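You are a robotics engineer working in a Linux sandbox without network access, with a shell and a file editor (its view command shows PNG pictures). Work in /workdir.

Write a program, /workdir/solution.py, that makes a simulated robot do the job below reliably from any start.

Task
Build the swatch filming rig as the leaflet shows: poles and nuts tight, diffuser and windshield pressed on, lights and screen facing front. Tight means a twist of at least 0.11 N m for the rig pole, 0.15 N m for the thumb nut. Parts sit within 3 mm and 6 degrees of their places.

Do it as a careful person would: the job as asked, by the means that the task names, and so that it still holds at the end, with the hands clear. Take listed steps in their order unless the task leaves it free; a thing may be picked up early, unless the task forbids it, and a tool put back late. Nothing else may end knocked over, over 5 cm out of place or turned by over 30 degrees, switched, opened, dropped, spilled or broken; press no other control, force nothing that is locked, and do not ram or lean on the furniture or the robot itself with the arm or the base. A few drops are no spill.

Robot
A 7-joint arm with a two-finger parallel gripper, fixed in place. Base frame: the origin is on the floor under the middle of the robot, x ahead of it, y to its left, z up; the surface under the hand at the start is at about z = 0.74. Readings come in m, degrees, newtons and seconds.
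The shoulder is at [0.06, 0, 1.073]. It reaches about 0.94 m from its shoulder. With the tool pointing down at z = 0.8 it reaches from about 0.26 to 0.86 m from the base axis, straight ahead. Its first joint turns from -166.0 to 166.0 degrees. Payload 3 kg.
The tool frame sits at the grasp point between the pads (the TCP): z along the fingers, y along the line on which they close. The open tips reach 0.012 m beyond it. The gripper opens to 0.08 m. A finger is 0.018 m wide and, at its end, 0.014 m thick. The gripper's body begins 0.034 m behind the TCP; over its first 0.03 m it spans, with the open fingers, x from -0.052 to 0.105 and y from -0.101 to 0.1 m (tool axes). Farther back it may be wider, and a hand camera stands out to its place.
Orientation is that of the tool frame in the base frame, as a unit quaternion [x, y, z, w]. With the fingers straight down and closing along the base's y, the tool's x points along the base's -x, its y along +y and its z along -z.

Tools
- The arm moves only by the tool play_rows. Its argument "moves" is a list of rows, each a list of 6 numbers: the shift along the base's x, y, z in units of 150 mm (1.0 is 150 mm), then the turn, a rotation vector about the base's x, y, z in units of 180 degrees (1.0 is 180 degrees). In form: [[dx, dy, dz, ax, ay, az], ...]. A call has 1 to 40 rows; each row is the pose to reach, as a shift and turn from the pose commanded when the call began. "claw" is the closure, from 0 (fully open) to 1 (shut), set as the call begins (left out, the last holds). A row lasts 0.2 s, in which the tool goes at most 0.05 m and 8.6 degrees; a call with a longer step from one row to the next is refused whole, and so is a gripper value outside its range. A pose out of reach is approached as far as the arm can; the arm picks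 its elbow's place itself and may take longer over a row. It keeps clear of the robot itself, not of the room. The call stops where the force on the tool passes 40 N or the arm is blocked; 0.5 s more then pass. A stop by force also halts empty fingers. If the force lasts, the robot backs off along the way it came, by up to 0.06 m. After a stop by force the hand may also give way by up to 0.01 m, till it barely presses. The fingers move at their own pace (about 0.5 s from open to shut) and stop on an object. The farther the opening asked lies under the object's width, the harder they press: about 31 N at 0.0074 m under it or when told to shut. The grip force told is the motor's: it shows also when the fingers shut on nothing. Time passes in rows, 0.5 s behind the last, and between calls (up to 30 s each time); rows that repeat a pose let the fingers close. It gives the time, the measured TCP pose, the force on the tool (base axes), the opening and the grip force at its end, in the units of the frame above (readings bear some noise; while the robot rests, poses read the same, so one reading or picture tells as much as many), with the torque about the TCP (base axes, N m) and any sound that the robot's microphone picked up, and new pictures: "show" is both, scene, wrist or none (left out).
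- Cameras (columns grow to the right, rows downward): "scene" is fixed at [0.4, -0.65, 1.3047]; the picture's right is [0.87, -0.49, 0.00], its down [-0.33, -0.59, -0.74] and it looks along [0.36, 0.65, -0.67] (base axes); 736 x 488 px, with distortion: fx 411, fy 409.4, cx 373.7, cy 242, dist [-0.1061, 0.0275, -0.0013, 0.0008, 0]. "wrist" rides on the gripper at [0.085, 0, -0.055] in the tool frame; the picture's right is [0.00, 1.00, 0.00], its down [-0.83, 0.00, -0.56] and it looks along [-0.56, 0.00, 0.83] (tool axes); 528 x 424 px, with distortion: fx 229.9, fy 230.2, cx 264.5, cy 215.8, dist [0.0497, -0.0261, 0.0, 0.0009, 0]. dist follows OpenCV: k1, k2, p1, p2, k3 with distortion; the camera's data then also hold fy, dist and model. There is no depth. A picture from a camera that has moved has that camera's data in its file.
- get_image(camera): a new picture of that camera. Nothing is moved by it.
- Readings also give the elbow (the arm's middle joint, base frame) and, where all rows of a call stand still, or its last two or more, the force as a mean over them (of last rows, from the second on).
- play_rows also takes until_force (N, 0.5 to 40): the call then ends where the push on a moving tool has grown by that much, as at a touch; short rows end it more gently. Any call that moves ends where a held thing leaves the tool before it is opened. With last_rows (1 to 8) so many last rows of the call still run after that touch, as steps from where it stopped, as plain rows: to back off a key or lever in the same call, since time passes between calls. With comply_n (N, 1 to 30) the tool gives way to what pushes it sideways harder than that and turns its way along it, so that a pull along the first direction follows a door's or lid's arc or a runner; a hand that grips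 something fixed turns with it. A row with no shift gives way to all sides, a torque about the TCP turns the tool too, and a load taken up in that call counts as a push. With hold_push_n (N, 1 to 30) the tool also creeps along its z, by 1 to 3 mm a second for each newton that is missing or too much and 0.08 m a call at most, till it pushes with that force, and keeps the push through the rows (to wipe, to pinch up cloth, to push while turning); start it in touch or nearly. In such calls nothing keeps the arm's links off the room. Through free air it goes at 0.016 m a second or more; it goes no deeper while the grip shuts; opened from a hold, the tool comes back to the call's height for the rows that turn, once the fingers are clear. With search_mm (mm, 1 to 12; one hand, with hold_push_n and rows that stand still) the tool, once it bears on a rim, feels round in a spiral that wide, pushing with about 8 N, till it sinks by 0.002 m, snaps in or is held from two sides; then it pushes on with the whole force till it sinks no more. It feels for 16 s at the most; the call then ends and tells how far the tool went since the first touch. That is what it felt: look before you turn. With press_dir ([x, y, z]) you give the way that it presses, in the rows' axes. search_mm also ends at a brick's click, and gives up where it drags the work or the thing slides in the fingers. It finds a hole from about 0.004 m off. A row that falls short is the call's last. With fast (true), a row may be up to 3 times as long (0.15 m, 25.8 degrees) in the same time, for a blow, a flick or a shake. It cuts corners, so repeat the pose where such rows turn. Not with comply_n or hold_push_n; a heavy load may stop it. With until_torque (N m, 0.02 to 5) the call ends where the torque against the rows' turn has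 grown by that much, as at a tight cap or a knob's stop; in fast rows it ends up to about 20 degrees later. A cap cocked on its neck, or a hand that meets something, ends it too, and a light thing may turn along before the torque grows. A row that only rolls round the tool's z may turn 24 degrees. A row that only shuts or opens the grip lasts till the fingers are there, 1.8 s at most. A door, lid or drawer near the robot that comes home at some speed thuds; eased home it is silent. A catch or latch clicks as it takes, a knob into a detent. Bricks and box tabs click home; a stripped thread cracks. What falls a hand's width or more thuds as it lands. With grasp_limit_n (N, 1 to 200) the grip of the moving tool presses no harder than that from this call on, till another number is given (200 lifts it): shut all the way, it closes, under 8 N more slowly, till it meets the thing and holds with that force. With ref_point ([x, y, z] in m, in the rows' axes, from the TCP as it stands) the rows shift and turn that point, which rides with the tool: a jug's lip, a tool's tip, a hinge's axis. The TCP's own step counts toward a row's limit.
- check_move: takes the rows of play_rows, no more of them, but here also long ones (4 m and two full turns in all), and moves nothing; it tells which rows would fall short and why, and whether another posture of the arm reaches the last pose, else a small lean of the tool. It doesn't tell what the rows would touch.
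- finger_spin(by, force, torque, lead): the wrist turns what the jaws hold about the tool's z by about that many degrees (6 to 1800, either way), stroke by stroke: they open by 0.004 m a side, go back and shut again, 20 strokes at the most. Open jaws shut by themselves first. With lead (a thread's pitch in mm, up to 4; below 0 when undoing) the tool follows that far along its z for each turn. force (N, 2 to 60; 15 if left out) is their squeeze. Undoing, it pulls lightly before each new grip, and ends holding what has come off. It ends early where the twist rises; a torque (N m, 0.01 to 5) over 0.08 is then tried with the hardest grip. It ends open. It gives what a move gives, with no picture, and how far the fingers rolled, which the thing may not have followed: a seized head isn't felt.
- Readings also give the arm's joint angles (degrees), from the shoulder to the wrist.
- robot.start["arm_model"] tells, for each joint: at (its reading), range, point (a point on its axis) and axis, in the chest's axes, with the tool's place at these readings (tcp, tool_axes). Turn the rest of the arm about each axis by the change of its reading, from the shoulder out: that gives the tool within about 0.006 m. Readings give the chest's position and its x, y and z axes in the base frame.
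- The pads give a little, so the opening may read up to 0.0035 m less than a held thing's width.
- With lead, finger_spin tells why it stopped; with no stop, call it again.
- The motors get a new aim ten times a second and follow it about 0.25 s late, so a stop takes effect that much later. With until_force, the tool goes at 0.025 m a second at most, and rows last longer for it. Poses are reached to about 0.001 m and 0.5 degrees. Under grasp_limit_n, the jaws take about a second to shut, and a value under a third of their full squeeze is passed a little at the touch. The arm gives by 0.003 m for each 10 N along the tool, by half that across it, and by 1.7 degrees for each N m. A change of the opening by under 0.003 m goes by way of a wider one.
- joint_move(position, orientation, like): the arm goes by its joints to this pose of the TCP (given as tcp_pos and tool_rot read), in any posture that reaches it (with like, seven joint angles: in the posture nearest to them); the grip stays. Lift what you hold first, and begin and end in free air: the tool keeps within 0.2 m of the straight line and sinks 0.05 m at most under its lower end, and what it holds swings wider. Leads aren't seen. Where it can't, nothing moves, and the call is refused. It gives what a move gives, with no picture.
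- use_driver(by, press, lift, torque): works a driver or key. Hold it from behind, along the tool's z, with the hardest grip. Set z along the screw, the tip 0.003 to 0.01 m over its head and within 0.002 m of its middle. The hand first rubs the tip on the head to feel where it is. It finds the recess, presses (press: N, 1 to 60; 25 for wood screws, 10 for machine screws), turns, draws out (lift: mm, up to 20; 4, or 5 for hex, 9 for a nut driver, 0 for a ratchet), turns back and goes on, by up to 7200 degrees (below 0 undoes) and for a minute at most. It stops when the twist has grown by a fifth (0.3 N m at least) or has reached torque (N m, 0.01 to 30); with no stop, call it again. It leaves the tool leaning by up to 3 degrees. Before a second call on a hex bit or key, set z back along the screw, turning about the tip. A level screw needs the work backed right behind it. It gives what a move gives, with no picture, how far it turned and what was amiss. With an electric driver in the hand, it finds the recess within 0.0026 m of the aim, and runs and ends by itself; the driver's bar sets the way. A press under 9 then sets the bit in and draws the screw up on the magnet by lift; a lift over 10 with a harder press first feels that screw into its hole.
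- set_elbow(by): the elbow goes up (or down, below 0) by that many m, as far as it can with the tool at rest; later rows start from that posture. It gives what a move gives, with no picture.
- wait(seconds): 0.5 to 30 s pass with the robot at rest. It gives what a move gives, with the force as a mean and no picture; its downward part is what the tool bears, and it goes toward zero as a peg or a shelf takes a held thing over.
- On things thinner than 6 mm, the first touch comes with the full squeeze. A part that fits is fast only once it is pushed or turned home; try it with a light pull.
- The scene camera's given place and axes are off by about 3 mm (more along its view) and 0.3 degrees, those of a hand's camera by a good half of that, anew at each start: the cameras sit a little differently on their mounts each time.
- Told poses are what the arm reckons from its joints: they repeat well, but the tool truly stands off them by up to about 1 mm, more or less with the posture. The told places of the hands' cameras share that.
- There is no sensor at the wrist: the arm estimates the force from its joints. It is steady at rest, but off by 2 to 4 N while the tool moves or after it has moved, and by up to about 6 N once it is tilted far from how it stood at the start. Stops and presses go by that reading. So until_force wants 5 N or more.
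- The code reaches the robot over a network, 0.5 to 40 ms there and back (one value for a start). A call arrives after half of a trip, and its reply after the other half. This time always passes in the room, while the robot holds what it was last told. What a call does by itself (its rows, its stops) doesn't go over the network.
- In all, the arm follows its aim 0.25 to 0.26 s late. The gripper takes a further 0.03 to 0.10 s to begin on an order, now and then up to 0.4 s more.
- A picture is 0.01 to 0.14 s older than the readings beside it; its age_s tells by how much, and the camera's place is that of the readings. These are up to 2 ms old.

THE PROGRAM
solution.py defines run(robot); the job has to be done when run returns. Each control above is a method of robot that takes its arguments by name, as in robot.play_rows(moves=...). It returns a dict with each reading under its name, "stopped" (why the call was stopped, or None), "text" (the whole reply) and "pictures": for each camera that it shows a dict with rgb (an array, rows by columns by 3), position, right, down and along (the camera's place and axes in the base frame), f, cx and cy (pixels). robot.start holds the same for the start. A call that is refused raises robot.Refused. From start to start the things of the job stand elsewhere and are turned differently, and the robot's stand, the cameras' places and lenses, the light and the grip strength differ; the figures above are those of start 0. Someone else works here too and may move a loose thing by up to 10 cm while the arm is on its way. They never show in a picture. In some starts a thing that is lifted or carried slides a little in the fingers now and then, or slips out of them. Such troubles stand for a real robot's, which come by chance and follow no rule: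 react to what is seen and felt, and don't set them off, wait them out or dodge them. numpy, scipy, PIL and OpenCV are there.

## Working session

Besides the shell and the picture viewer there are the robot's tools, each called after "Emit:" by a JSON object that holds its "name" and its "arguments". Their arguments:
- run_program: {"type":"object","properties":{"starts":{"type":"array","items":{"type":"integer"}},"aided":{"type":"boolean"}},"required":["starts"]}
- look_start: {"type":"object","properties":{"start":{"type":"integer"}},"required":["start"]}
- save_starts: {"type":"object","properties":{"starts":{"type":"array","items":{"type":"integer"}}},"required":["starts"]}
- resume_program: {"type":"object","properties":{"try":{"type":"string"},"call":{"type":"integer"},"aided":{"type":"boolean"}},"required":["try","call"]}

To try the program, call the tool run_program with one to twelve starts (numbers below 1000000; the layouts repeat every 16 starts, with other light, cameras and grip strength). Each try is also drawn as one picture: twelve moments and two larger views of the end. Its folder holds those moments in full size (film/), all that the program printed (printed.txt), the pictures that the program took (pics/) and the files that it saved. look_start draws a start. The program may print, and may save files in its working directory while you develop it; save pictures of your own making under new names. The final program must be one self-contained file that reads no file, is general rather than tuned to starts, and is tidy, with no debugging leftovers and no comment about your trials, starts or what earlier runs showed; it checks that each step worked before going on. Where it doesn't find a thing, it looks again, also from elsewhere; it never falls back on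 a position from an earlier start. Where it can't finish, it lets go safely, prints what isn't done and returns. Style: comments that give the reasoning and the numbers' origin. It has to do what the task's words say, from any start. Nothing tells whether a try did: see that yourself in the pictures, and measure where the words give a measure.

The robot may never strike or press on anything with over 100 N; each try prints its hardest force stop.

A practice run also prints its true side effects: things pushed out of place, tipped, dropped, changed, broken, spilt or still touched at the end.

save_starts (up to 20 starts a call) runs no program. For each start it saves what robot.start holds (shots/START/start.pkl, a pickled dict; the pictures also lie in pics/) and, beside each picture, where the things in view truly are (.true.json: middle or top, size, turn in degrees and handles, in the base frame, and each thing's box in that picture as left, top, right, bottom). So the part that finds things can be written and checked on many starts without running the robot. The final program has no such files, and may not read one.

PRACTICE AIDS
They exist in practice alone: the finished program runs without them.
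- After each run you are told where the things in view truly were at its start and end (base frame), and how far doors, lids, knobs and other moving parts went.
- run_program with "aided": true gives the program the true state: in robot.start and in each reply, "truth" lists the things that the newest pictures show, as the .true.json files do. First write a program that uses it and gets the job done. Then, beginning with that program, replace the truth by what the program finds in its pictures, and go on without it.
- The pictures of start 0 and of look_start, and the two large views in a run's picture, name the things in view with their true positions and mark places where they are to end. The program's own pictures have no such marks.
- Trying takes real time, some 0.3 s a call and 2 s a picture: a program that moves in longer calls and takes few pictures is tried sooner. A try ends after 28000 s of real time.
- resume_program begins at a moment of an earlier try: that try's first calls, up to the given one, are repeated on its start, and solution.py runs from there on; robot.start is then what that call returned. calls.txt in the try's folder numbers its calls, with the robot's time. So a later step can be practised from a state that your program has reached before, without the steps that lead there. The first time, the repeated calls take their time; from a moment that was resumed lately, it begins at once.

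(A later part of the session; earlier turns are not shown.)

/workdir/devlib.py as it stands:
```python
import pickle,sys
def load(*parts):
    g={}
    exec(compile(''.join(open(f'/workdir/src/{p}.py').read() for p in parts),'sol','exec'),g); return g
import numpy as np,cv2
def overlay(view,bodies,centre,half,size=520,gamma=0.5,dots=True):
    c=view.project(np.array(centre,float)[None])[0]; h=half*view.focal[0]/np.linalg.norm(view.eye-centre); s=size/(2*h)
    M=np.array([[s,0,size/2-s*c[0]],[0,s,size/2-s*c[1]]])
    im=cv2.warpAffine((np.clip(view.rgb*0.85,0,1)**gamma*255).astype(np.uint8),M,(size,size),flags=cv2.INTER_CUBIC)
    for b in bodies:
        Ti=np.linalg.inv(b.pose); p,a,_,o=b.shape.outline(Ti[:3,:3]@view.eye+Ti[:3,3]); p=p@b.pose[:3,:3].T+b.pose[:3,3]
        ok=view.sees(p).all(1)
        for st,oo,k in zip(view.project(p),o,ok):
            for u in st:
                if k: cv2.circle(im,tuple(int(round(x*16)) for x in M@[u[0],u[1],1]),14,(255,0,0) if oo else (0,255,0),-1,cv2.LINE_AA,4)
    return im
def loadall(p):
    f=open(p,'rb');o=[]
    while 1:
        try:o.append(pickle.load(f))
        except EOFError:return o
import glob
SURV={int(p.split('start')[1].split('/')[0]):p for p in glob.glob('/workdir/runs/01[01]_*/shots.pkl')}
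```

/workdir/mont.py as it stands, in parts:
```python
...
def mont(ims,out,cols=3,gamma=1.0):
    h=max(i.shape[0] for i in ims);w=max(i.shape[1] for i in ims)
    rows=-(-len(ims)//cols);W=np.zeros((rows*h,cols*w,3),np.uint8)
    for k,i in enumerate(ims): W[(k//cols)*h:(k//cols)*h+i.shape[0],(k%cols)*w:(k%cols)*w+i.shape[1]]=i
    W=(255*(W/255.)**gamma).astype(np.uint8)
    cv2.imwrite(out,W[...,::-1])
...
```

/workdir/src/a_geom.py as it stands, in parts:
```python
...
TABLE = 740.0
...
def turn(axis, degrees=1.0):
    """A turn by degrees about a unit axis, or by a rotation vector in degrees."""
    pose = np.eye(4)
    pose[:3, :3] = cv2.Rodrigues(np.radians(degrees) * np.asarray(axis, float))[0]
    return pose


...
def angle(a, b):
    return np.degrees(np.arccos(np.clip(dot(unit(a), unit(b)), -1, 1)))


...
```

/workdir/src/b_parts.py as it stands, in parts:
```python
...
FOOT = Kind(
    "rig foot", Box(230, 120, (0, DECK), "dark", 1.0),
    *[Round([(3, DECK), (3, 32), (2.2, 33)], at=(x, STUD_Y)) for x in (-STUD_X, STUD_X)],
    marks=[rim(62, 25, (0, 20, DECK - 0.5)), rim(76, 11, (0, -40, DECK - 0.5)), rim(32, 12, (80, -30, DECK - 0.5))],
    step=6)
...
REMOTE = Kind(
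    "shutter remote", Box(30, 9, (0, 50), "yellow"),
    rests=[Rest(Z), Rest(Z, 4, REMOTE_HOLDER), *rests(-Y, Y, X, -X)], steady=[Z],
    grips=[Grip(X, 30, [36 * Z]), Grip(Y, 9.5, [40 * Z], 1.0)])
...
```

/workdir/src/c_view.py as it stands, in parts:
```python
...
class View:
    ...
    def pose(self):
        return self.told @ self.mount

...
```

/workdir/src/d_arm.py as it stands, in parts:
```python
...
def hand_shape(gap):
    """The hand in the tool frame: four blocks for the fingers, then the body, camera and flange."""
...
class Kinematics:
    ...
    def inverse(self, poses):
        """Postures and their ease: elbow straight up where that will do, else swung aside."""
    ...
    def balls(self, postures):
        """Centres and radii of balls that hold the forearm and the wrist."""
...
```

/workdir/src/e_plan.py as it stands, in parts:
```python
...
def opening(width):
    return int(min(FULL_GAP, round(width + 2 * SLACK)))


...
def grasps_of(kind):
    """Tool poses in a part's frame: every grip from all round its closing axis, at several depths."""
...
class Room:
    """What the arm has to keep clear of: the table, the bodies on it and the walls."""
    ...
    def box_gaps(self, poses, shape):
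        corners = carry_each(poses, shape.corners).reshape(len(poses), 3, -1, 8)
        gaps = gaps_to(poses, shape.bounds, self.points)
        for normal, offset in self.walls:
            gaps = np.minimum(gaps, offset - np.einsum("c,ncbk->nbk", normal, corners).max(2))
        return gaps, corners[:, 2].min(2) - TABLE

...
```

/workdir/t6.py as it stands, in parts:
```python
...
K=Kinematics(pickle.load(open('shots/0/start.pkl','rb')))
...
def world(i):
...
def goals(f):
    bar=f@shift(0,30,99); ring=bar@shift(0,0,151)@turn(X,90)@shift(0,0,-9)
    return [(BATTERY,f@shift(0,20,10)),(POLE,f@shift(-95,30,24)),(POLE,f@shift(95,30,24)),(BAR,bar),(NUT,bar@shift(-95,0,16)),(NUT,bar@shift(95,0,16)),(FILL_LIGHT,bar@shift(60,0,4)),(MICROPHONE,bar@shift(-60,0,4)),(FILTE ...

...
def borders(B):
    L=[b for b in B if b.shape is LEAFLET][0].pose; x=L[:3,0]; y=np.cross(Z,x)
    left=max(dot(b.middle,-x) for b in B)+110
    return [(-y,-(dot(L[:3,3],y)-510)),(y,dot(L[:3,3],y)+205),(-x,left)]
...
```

```bash
cd /workdir && cat > t7.py <<'E'
from t6 import *
def setup(i,kind,stage):
    B=world(i); f=[b for b in B if b.shape is FOOT][0].pose; done=[]; bo=borders(B)
    for k,g in goals(f)[:stage]:
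        p=[b for b in B if b.shape is k and b not in done][0]; p.pose=g; done.append(p)
    p=[b for b in B if b.shape is kind and b not in done][0]; return p,Room(K,[b for b in B if b is not p],bo)
def probe(i,kind,stage,rolls=(0,),yaws=(0,)):
    p,R=setup(i,kind,stage); G=grasps_of(kind)
    res=[]
    for w in [min(G.width)]:
      for ro in rolls:
       for ya in yaws:
        P=p.pose@turn(Z,ya)@G.poses[G.width==w]@turn(X,ro); P=P[(P[:,2,2]<-.3)]
        g,h=R.box_gaps(P,hand_shape(opening(w+25*abs(np.sin(np.radians(ya)))))); ok=(h[:,:4].min(1)>1.2)&(h[:,4:].min(1)>4); P=P[ok]; g=g[ok]
        if not len(P): continue
        q,e=K.inverse(P); ok=e>.2; P,q,e,g=P[ok],q[ok],e[ok],g[ok]
        if not len(P): continue
        c,r=K.balls(q); g=np.hstack([g,np.minimum(KDTree(R.points).query(c)[0],c[...,2]-TABLE)-r]); k=g.min(1).argmax()
        res.append((g[k].min(),f'roll{ro} yaw{ya}: {g[k].min():.0f} by {g[k].argmin()} tilt {angle(P[k,:3,2],-Z):.0f} e{e[k]:.1f}'))
    print(i,stage,[r[1] for r in sorted(res)[::-1][:4]])
if __name__=='__main__':
  for i in(1,5,7,8,12,14):
    for st in(0,10,12): probe(i,REMOTE,st,(0,),(-60,-40,-20,0,20,40,60))
E
python3 t7.py; python3 - <<'E'
import sys; sys.path.insert(0,'/workdir')
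from devlib import *; from mont import *
ims=[]
for k in(23,24,28,30):
    S=loadall(SURV[k]); ims+=[s['rgb'][::-1,::-1] for s in S if s['tag'] in('visit shutter remote',)]
for k in(25,30):
    S=loadall(SURV[k]); ims+=[s['rgb'][::-1,::-1] for s in S if s['tag'] in('visit cross bar',)]
mont(ims,'/workdir/pics/a.png',3,0.8)
E
```

```text
1 0 ['roll0 yaw-60: 16 by 9 tilt 8 e1.5', 'roll0 yaw-40: 10 by 0 tilt 23 e1.6', 'roll0 yaw60: 9 by 0 tilt 30 e2.1', 'roll0 yaw-20: 1 by 5 tilt 8 e1.3']
1 10 ['roll0 yaw-60: 16 by 9 tilt 8 e1.5', 'roll0 yaw-40: 10 by 0 tilt 23 e1.6', 'roll0 yaw60: 2 by 13 tilt 15 e1.8', 'roll0 yaw-20: 1 by 5 tilt 8 e1.3']
1 12 ['roll0 yaw-40: 10 by 0 tilt 23 e1.6', 'roll0 yaw-60: -0 by 14 tilt 30 e1.9', 'roll0 yaw-20: -2 by 14 tilt 8 e1.3', 'roll0 yaw60: -5 by 4 tilt 8 e0.7']
5 0 ['roll0 yaw40: 24 by 0 tilt 38 e1.0', 'roll0 yaw20: 22 by 4 tilt 45 e1.4', 'roll0 yaw0: 7 by 4 tilt 52 e1.2', 'roll0 yaw-40: -2 by 5 tilt 15 e0.8']
5 10 ['roll0 yaw40: 24 by 0 tilt 38 e1.0', 'roll0 yaw20: 22 by 4 tilt 45 e1.4', 'roll0 yaw0: 7 by 4 tilt 52 e1.2', 'roll0 yaw-40: -2 by 5 tilt 15 e0.8']
5 12 ['roll0 yaw40: 24 by 0 tilt 38 e1.0', 'roll0 yaw20: 22 by 4 tilt 45 e1.4', 'roll0 yaw0: 7 by 4 tilt 52 e1.2', 'roll0 yaw-40: -2 by 5 tilt 15 e0.8']
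7 0 ['roll0 yaw60: 29 by 0 tilt 38 e0.5', 'roll0 yaw40: 20 by 4 tilt 45 e0.9', 'roll0 yaw20: 0 by 4 tilt 52 e1.3', 'roll0 yaw-20: -4 by 5 tilt 30 e0.4']
7 10 ['roll0 yaw60: 29 by 0 tilt 38 e0.5', 'roll0 yaw40: 20 by 4 tilt 45 e0.9', 'roll0 yaw20: 2 by 4 tilt 60 e0.8', 'roll0 yaw-20: -4 by 5 tilt 30 e0.4']
7 12 ['roll0 yaw60: 30 by 0 tilt 38 e0.5', 'roll0 yaw40: 20 by 4 tilt 45 e0.9', 'roll0 yaw20: 2 by 4 tilt 60 e0.8', 'roll0 yaw-20: -4 by 5 tilt 30 e0.4']
8 0 ['roll0 yaw40: 2 by 5 tilt 15 e0.2', 'roll0 yaw0: -5 by 5 tilt 60 e1.1', 'roll0 yaw20: -10 by 5 tilt 22 e0.7', 'roll0 yaw60: -19 by 7 tilt 30 e1.1']
8 10 ['roll0 yaw40: 2 by 5 tilt 15 e0.2', 'roll0 yaw0: -5 by 5 tilt 60 e1.1', 'roll0 yaw20: -10 by 5 tilt 22 e0.7', 'roll0 yaw60: -19 by 7 tilt 30 e1.1']
8 12 ['roll0 yaw40: 2 by 5 tilt 15 e0.2', 'roll0 yaw0: -5 by 5 tilt 60 e1.1', 'roll0 yaw20: -10 by 5 tilt 22 e0.7', 'roll0 yaw60: -19 by 7 tilt 30 e1.1']
12 0 ['roll0 yaw60: 21 by 0 tilt 15 e0.5', 'roll0 yaw20: 19 by 1 tilt 22 e1.2', 'roll0 yaw40: 16 by 5 tilt 15 e0.7', 'roll0 yaw0: 11 by 3 tilt 30 e1.2']
12 10 ['roll0 yaw0: 5 by 7 tilt 15 e0.6', 'roll0 yaw20: 5 by 5 tilt 15 e0.8', 'roll0 yaw60: 2 by 5 tilt 45 e1.3', 'roll0 yaw40: -8 by 4 tilt 52 e1.2']
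12 12 ['roll0 yaw20: 5 by 5 tilt 15 e0.8', 'roll0 yaw0: 2 by 13 tilt 15 e0.6', 'roll0 yaw60: 2 by 5 tilt 45 e1.3', 'roll0 yaw40: -8 by 4 tilt 52 e1.2']
14 0 ['roll0 yaw-60: 12 by 4 tilt 45 e0.8', 'roll0 yaw60: -12 by 9 tilt 30 e0.4', 'roll0 yaw40: -31 by 9 tilt 45 e0.4']
14 10 ['roll0 yaw-60: 12 by 4 tilt 45 e0.8', 'roll0 yaw60: -14 by 9 tilt 30 e0.4', 'roll0 yaw40: -31 by 9 tilt 45 e0.4']
14 12 ['roll0 yaw-60: 12 by 4 tilt 45 e0.8', 'roll0 yaw60: -14 by 9 tilt 30 e0.4', 'roll0 yaw40: -31 by 9 tilt 45 e0.4']
```

View /workdir/pics/a.png

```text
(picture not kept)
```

```bash
cd /workdir && ls && wc -l src/* && cat src/a_geom.py src/b_parts.py
```

```text
devlib.py
last.sh
lf.py
lf2.py
mk0.sh
mont.py
o1.txt
o2.txt
p6.sh
pics
runs
shots
solution.py
src
start0
t1.py
t2.py
t3.py
t4.py
t5.py
t6.py
t7.py
tab.py
worlds.pkl
  317 src/a_geom.py
  103 src/b_parts.py
   42 src/base0.py
  148 src/c_view.py
  198 src/d_arm.py
   43 src/dev0.py
  202 src/e_plan.py
 1053 total
import functools
import itertools
from collections import namedtuple

import cv2
import numpy as np
from scipy import ndimage
from scipy.spatial import KDTree
from scipy.spatial.transform import Rotation

# Lengths are in mm and angles in degrees, poses are 4 x 4 matrices in the base frame.
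TABLE = 740.0
X, Y, Z = np.eye(3)


class Trouble(Exception):
    """A step did not work; the message says what was seen or felt."""


# ----------------------------------------------------------------------------- poses

def unit(v):
    return v / np.maximum(np.linalg.norm(v, axis=-1, keepdims=True), 1e-9)


def norm(v):
    return np.linalg.norm(v, axis=-1)


def dot(a, b):
    return (a * b).sum(-1)


def shift(*offset):
    pose = np.eye(4)
    pose[:3, 3] = np.ravel(offset)
    return pose


def turn(axis, degrees=1.0):
    """A turn by degrees about a unit axis, or by a rotation vector in degrees."""
    pose = np.eye(4)
    pose[:3, :3] = cv2.Rodrigues(np.radians(degrees) * np.asarray(axis, float))[0]
    return pose


def inv(pose):
    return np.linalg.inv(pose)


def carry(pose, points):
    return np.asarray(points, float) @ pose[:3, :3].T + pose[:3, 3]


def carry_each(poses, points):
    """The points as carried by each of the poses: an array of poses by 3 by points."""
    return poses[:, :3, :3] @ points.T + poses[:, :3, 3:]


def rotvec(pose):
    return Rotation.from_matrix(pose[..., :3, :3]).as_rotvec(degrees=True)


def difference(a, b):
    """The shift and the rotation vector (base axes) that lead from pose a to pose b."""
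    return b[:3, 3] - a[:3, 3], rotvec(b @ inv(a))


def nudged(pose, offset, rotation, about=None):
    about = pose[:3, 3] if about is None else about
    return shift(about + offset) @ turn(rotation) @ shift(-about) @ pose


def angle(a, b):
    return np.degrees(np.arccos(np.clip(dot(unit(a), unit(b)), -1, 1)))


def bearing(v):
    return np.degrees(np.arctan2(v[..., 1], v[..., 0]))


def wrap(degrees):
    return (degrees + 180) % 360 - 180


def spread(low, high, step):
    return np.linspace(low, high, max(2, int(np.ceil((high - low) / step)) + 1))


# ----------------------------------------------------------------------------- solids
# One model of each thing serves for finding it, for measuring it and for keeping clear of it.
# Edges are cut into strokes of a few points each; averaging along a stroke tames the grain.

STROKE = 4

# The way in which red, green and blue change on stepping off each paint, where that is sure.
FADES = {"dark": (1, 1, 1), "cream": (-1, -1, -1), "red": (-2, 1, 1), "pink": (-1, 1, 0),
         "blue": (1, 0, -1), "yellow": (-1, -1, 2), "orange": (-1, 0, 1)}


def strokes(count):
    """Fractions of an edge's length, as count strokes."""
    return ((np.arange(count * STROKE) + 0.5) / (count * STROKE)).reshape(count, STROKE, 1)


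def slab(origin, ray, low, high):
    """From where to where along a ray one coordinate lies between low and high."""
    ray = np.where(np.abs(ray) < 1e-9, 1e-9, ray)
    a, b = (low - origin) / ray, (high - origin) / ray
    return np.minimum(a, b), np.maximum(a, b)


def outside(excess):
    """Signed distance from the amounts by which points exceed a solid's bounds."""
    return norm(np.maximum(excess, 0)) + np.minimum(excess.max(-1), 0)


class Box:
    """A block; each extent is (low, high), or one number for a width about zero."""

    def __init__(self, x, y, z, paint=None, bevel=0.8):
        spans = [(-s / 2, s / 2) if np.isscalar(s) else sorted(s) for s in (x, y, z)]
        self.low, self.high = np.array(spans, float).T
        self.middle, self.half = (self.low + self.high) / 2, (self.high - self.low) / 2
        self.paint, self.bevel = paint, bevel

    def edges(self):
        """Yields strokes with the normals of the two faces that meet there."""
        for k in range(3):
            along, first, second = np.roll(np.eye(3), -k, 0)
            reach = self.half[k] - min(1.5, self.half[k] / 2)
            if reach > 1:
                run = (2 * strokes(int(np.clip(round(reach / 4.5), 1, 8))) - 1) * reach * along
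                for a in (first, -first):
                    for b in (second, -second):
                        yield self.middle + (a + b) * self.half + run, a, b

    def flanks(self, eye):
        return []

    def skin(self, step):
        """Yields points on the surface with their normals."""
        for k in range(3):
            for side in (-1, 1):
                axes = [spread(low, high, step) for low, high in zip(self.low, self.high)]
                axes[k] = [self.middle[k] + side * self.half[k]]
                yield np.stack(np.meshgrid(*axes), -1).reshape(-1, 3), side * np.eye(3)[k]

    def distance(self, points):
        return outside(np.abs(points - self.middle) - self.half)

    def blocks(self, eye, rays, grow):
        enter, leave = slab(eye, rays, self.low - grow, self.high + grow)
        return np.maximum(enter.max(-1), 0) < np.minimum(leave.min(-1), 1)


class Round:
    """A solid turned about z from (radius, height) pairs, with a bore right through if given."""

    def __init__(self, profile, paint=None, at=(0, 0), bore=0.0, bevel=0.4):
        self.radii, self.heights = np.array(profile, float).T
        self.at = np.array([*at, 0.0])
        self.paint, self.bore, self.bevel = paint, bore, bevel
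        self.low, self.high = (self.at + side * self.radii.max() * (X + Y) + self.heights[end] * Z
                               for side, end in ((-1, 0), (1, -1)))

    @staticmethod
    def spokes(turns):
        return np.cos(2 * np.pi * turns) * X + np.sin(2 * np.pi * turns) * Y

    def edges(self):
        for end, cap in ((0, -Z), (-1, Z)):
            for radius, side in ((self.radii[end], 1), (self.bore, -1)):
                if radius > 1.5:
                    out = self.spokes(strokes(int(np.clip(1.2 * radius, 6, 28))))
                    yield self.at + radius * out + self.heights[end] * Z, cap, side * out

    def flanks(self, eye):
        """Yields the strokes where the line of sight grazes the wall, with the wall's normals."""
        eye = eye - self.at
        for r0, r1, z0, z1 in zip(self.radii, self.radii[1:], self.heights, self.heights[1:]):
            part = 0.05 + 0.9 * strokes(int(np.ceil((z1 - z0) / 11)))
            radius, z, slope = r0 + (r1 - r0) * part, z0 + (z1 - z0) * part, (r0 - r1) / (z1 - z0)
            cosine = (radius + slope * (z - eye[2])) / max(norm(eye[:2]), 1e-6)
            if np.abs(cosine).max() < 0.95 and z1 - z0 > 1.2:
                for side in (-1, 1):
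                    out = self.spokes(bearing(eye) / 360 + side * np.arccos(cosine) / (2 * np.pi))
                    yield self.at + radius * out + z * Z, unit(out + slope * Z)

    def skin(self, step):
        def ring(radius):
            count = max(1, int(2 * np.pi * radius / step) + 1)
            return self.spokes(np.arange(count)[:, None] / count)

        for z in spread(self.heights[0], self.heights[-1], step):
            for radius, side in ((np.interp(z, self.heights, self.radii), 1), (self.bore, -1)):
                if radius:
                    yield self.at + radius * ring(radius) + z * Z, side * ring(radius)
        for end, cap in ((0, -Z), (-1, Z)):
            for radius in spread(self.bore, self.radii[end], step)[bool(self.bore):-1]:
                yield self.at + radius * ring(radius) + self.heights[end] * Z, cap

    def distance(self, points):
        radius, z = norm(points[..., :2] - self.at[:2]), points[..., 2]
        radial = radius - np.interp(z, self.heights, self.radii)
        if self.bore:
            radial = np.maximum(radial, self.bore - radius)
        return outside(np.stack([radial, np.maximum(self.heights[0] - z, z - self.heights[-1])], -1))

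    def blocks(self, eye, rays, grow):
        eye = eye - self.at
        square = np.maximum(dot(rays[..., :2], rays[..., :2]), 1e-9)
        nearest = -dot(rays[..., :2], eye[:2]) / square
        miss = dot(eye[:2], eye[:2]) - nearest ** 2 * square

        def chord(radius):
            half = np.sqrt(np.maximum(radius ** 2 - miss, 0) / square)
            return nearest - half, nearest + half

        hit = np.zeros(rays.shape[:-1], bool)
        for k in range(len(self.radii) - 1):
            # A cone counts as its outer cylinder when grown, as its inner one when shrunk.
            radius = (max if grow > 0 else min)(self.radii[k:k + 2]) + grow
            low, high = slab(eye[2], rays[..., 2], self.heights[k] - grow, self.heights[k + 1] + grow)
            enter, leave = chord(radius)
            enter, leave = np.maximum(np.maximum(enter, low), 0), np.minimum(np.minimum(leave, high), 1)
            into, out_of = chord(self.bore and self.bore - grow)
            hit |= (enter < leave) & ~((into <= enter) & (leave <= out_of))
        return hit


def rim(width, depth, at):
    """The mouth of an oblong pocket in a top face, as strokes with their faces' normals."""
    for along, across, length, span in ((X, Y, width, depth), (Y, X, depth, width)):
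        run = (strokes(int(np.clip(round(length / 12), 1, 4))) - 0.5) * (length - 2) * along
        for side in (-1, 1):
            yield np.array(at) + run + side * span / 2 * across, Z, -side * across


class Shape:
    """A rigid thing made of solids, with further edges (marks) that have no bulk."""

    def __init__(self, *solids, marks=(), step=4.0):
        self.solids = solids
        edges, skin = [], []
        for index, solid in enumerate(solids):
            def exposed(points):
                gaps = [other.distance(points) for other in solids if other is not solid]
                return np.min(gaps + [np.ones(points.shape[:-1])], 0) > 0.3

            for points, a, b in solid.edges():
                edge = np.stack(np.broadcast_arrays(points, a, b, solid.bevel, FADES.get(solid.paint, 0)), 1)
                edges.append(edge[exposed(points).all(1)])
            for points, normals in solid.skin(step):
                skin.append(np.stack(np.broadcast_arrays(points, normals, index), 1)[exposed(points)])
        edges += [np.stack(np.broadcast_arrays(*edge, 0, 0), 1) for mark in marks for edge in mark]
        self.edges = np.concatenate(edges).transpose(1, 0, 2, 3)
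        self.points, self.normals, owner = np.concatenate(skin).transpose(1, 0, 2)
        self.paints = np.array([solid.paint or "" for solid in solids])[owner[:, 0].astype(int)]
        self.middle = (self.points.min(0) + self.points.max(0)) / 2
        self.radius = norm(self.points - self.middle).max()
        self.bounds = np.array([(solid.low, solid.high) for solid in solids])
        self.corners = np.array([c for box in self.bounds for c in itertools.product(*box.T)])

    def distance(self, points):
        return np.min([solid.distance(points) for solid in self.solids], 0)

    def blocks(self, eye, points, grow):
        """Whether the thing, grown by so much, stands between the eye and each point."""
        return np.any([solid.blocks(eye, points - eye, grow) for solid in self.solids], 0)

    def outline(self, eye):
        """The strokes seen from eye: points, direction across, fade, and which form the silhouette."""
        points, a, b, bevel, fade = self.edges
        sight = unit(points - eye)
        facing_a, facing_b = -dot(a, sight).mean(1), -dot(b, sight).mean(1)
        outer = facing_a * facing_b < 0
        across = unit(np.cross(np.cross(a, b), sight))
        across *= np.where(dot(across, a + b).sum(1) < 0, -1, 1)[:, None, None]
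        points = points + bevel * (np.where(outer[:, None, None], across, unit(a + b)) - a - b)
        keep = outer | (np.minimum(facing_a, facing_b) > 0.2)
        found = [(points[keep], across[keep], fade[keep, 0], outer[keep])]
        for solid in self.solids:
            found += [(p, n, np.ones((len(p), 3)) * FADES.get(solid.paint, 0), np.ones(len(p), bool))
                      for p, n in solid.flanks(eye)]
        points, across, fade, outer = (np.concatenate(column) for column in zip(*found))
        seen = ~self.blocks(eye, points, -0.6).any(1)
        points, across, fade, outer = points[seen], across[seen], fade[seen], outer[seen]
        before_itself = self.blocks(eye, 2 * (points + 1.5 * across) - eye, -0.1).any(1)
        return points, across, fade, outer & ~before_itself


class Body:
    """A shape at a pose."""

    def __init__(self, shape, pose):
        self.shape, self.pose = shape, pose

    @property
    def middle(self):
        return carry(self.pose, self.shape.middle)

    @property
    def points(self):
        return carry(self.pose, self.shape.points)

    def distance(self, points):
        return self.shape.distance(carry(inv(self.pose), points))

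    def blocks(self, eye, points, grow):
        rays = points - eye
        along = np.clip(dot(rays, self.middle - eye) / dot(rays, rays), 0, 1)
        near = norm(eye + along[..., None] * rays - self.middle) < self.shape.radius + grow
        if near.any():
            back = inv(self.pose)
            near[near] = self.shape.blocks(carry(back, eye), carry(back, points[near]), grow)
        return near


# ----------------------------------------------------------------------------- the kit
# Sizes are measured on close pictures of the parts. A part's x runs to the right and its y to
# the back as the leaflet draws it, z up from its lowest face; the two rings have z along the
# direction in which they shine.

# Where a part may be pinched: closing axis, width there, points between the pads, reluctance.
Grip = namedtuple("Grip", "axis width anchors cost", defaults=[0.0])
# How a part may be found: the axis that points up, and how high it stands in which holder.
Rest = namedtuple("Rest", "up height holder", defaults=[0.0, None])


class Kind(Shape):
    """A kind of part. turns: in how many turns about z it fits alike. steady: how it may be set down."""

    def __init__(self, name, *solids, rests=(Rest(Z),), steady=(), grips=(), turns=1, **more):
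        super().__init__(*solids, **more)
        self.name, self.rests, self.steady, self.grips = name, rests, steady, grips
        self.alike = np.array([turn(Z, 360 * k / turns) for k in range(turns)])

    def resting(self, up, height=0.0):
        """Its pose when it rests over the base frame's origin with the given axis up."""
        pose = turn(X, 180) if up[2] < 0 else turn(np.cross(up, Z), 90)
        x, y, _ = carry(pose, self.middle)
        return shift(-x, -y, TABLE + height - carry(pose, self.points)[:, 2].min()) @ pose


def rests(*ups):
    return [Rest(up) for up in ups]


DECK = 24.0                     # height of the foot's top
STUD_X, STUD_Y = 95.0, 30.0     # the foot's two studs
POLE_BODY = 75.0
BAR_TOP = 16.0
SOCKET_X = 60.0                 # the bar's outer sockets; a third lies between them
PEG, PEG_LENGTH = 11.4, 12.0    # the square peg of the microphone and both lights
RING_PEG_END = 147.0            # from the ring light's centre
ROUND = 24                      # the turns in which a round part is tried

PARTS_BLOCK = Shape(Box((-83, 27), 44, (-6, 12), "wood"))
FILTER_HOLDER = Shape(Box(60, 40, (-4, 14), "wood"))
PHONE_STAND = Shape(Box(100, 46, (-6, 20), "wood"))
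REMOTE_HOLDER = Shape(Box(50, 40, (-4, 12), "wood"))

FOOT = Kind(
    "rig foot", Box(230, 120, (0, DECK), "dark", 1.0),
    *[Round([(3, DECK), (3, 32), (2.2, 33)], at=(x, STUD_Y)) for x in (-STUD_X, STUD_X)],
    marks=[rim(62, 25, (0, 20, DECK - 0.5)), rim(76, 11, (0, -40, DECK - 0.5)), rim(32, 12, (80, -30, DECK - 0.5))],
    step=6)
POLE = Kind(
    "rig pole", Round([(11, 0), (11, POLE_BODY)], "metal"), Round([(3, POLE_BODY), (3, 98), (2, 99)]),
    rests=rests(Z, X), steady=[Z], turns=ROUND, grips=[Grip(Y, 22, [66 * Z, 52 * Z])])
BATTERY = Kind(
    "battery pack", Box(60, 23, (0, 34), "white", 1.0), rests=rests(Z, Y, X), steady=[Z], turns=2,
    grips=[Grip(Y, 23, [20 * Z]), Grip(X, 60, [20 * Z], 0.5)])
BAR = Kind(
    "cross bar", Box(220, 26, (0, BAR_TOP), "dark", 1.0),
    marks=[rim(12.5, 12.5, (x, 0, BAR_TOP - 0.5)) for x in (-SOCKET_X, 0, SOCKET_X)],
    rests=rests(Z, -Z, Y), steady=[Z, Y], turns=2,
    grips=[Grip(Y, 26, [8 * Z]), Grip(Y, 26, [(-30, 0, 8), (30, 0, 8)], 1.0)])
NUT = Kind(
    "thumb nut", Round([(12.9, 0), (12.9, 15)], "red"), rests=rests(Z, -Z, X), steady=[Z, X], turns=ROUND,
    grips=[Grip(Y, 25.5, [7.5 * Z])])
MICROPHONE = Kind(
    "microphone", Box(PEG, PEG, (0, PEG_LENGTH), bevel=0.5), Round([(10.4, PEG_LENGTH), (10.4, 44)], "blue"),
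    Round([(7.9, 44), (7.9, 63), (5, 68)], "metal"), rests=[Rest(Z), Rest(X), Rest(Z, 6)], steady=[Z], turns=4,
    grips=[Grip(turn(Z, by)[:3, 0], 20.8, [34 * Z]) for by in range(0, 90, 15)])
FILL_LIGHT = Kind(
    "fill light", Box(PEG, PEG, (0, PEG_LENGTH), bevel=0.5), Round([(8.5, PEG_LENGTH), (8.5, 30)]),
    Box(39.6, (-8.2, 13.8), (30, 70), "dark", 1.0),
    *[Box((20 * side, 23 * side), (-16, 2), (30, 70), "dark", 0.4) for side in (-1, 1)],
    *[Box((16.3 * side, 20 * side), (-16, -13), (30, 70), "dark", 0.4) for side in (-1, 1)],
    Box(40, (-16, -8), (30, 33), "dark", 0.4),
    rests=[Rest(Z, 6, PARTS_BLOCK), *rests(-Y, Y, X, -X, -Z, Z)], steady=[-Y, Y],
    grips=[Grip(X, 46, [(0, -6, 54)]), Grip(Z, 40, [(0, 3, 50)], 9)][:1])
FILTER = Kind(
    "colour filter", Box(38, 3, (0, 50), "orange", 0.3), rests=[Rest(Z, 4, FILTER_HOLDER), Rest(Y)], steady=[Y],
    turns=2, grips=[Grip(Y, 3, [42 * Z]), Grip(X, 38, [42 * Z], 2.0)])
WINDSHIELD = Kind(
    "foam windshield", Round([(12, 0), (13, 3), (14.2, 17), (13.2, 28), (9, 33.5), (1, 35)], "pink"),
    rests=rests(Z, X), steady=[Z], turns=ROUND, grips=[Grip(Y, 28, [17 * Z])])
RING_LIGHT = Kind(
    "ring light", Round([(62, 0), (62, 18)], "dark", bore=40),
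    Box(22, (PEG_LENGTH - RING_PEG_END, -60), (1, 17), "dark"),
    Box(PEG, (-RING_PEG_END, PEG_LENGTH - RING_PEG_END), (9 - PEG / 2, 9 + PEG / 2), bevel=0.5),
    Round([(60, 18), (60, 18.5)], "cream", bore=40.5, bevel=0), rests=rests(Z, -Z), steady=[Z, -Z],
    grips=[Grip(X, 22, [(0, -78, 9), (0, -90, 9)]), Grip(X, 22, [(-51, 0, 9), (51, 0, 9)], 1.0)])
DIFFUSER = Kind(
    "diffuser ring", Round([(59, 0), (59, 11)], "white", bore=41), steady=[Z], turns=ROUND,
    grips=[Grip(X, 18, [(50, 0, 5.5)])])
REMOTE = Kind(
    "shutter remote", Box(30, 9, (0, 50), "yellow"),
    rests=[Rest(Z), Rest(Z, 4, REMOTE_HOLDER), *rests(-Y, Y, X, -X)], steady=[Z],
    grips=[Grip(X, 30, [36 * Z]), Grip(Y, 9.5, [40 * Z], 1.0)])
PHONE = Kind(
    "phone", Box(74, 9, (0, 146), "phone", 1.0), rests=[Rest(Z, 6, PHONE_STAND), *rests(-Y, Y)], steady=[-Y],
    grips=[Grip(X, 74, [125 * Z, 105 * Z]), Grip(Y, 9, [125 * Z], 1.0)])

# The leaflet is a board that leans back by 30 degrees; its frame lies in the board.
LEAFLET = Shape(Box(420, (0, 3), (0, 304), bevel=0), step=8)
LEANING = shift(0, 0, TABLE + 1.5) @ turn(X, -30)
```

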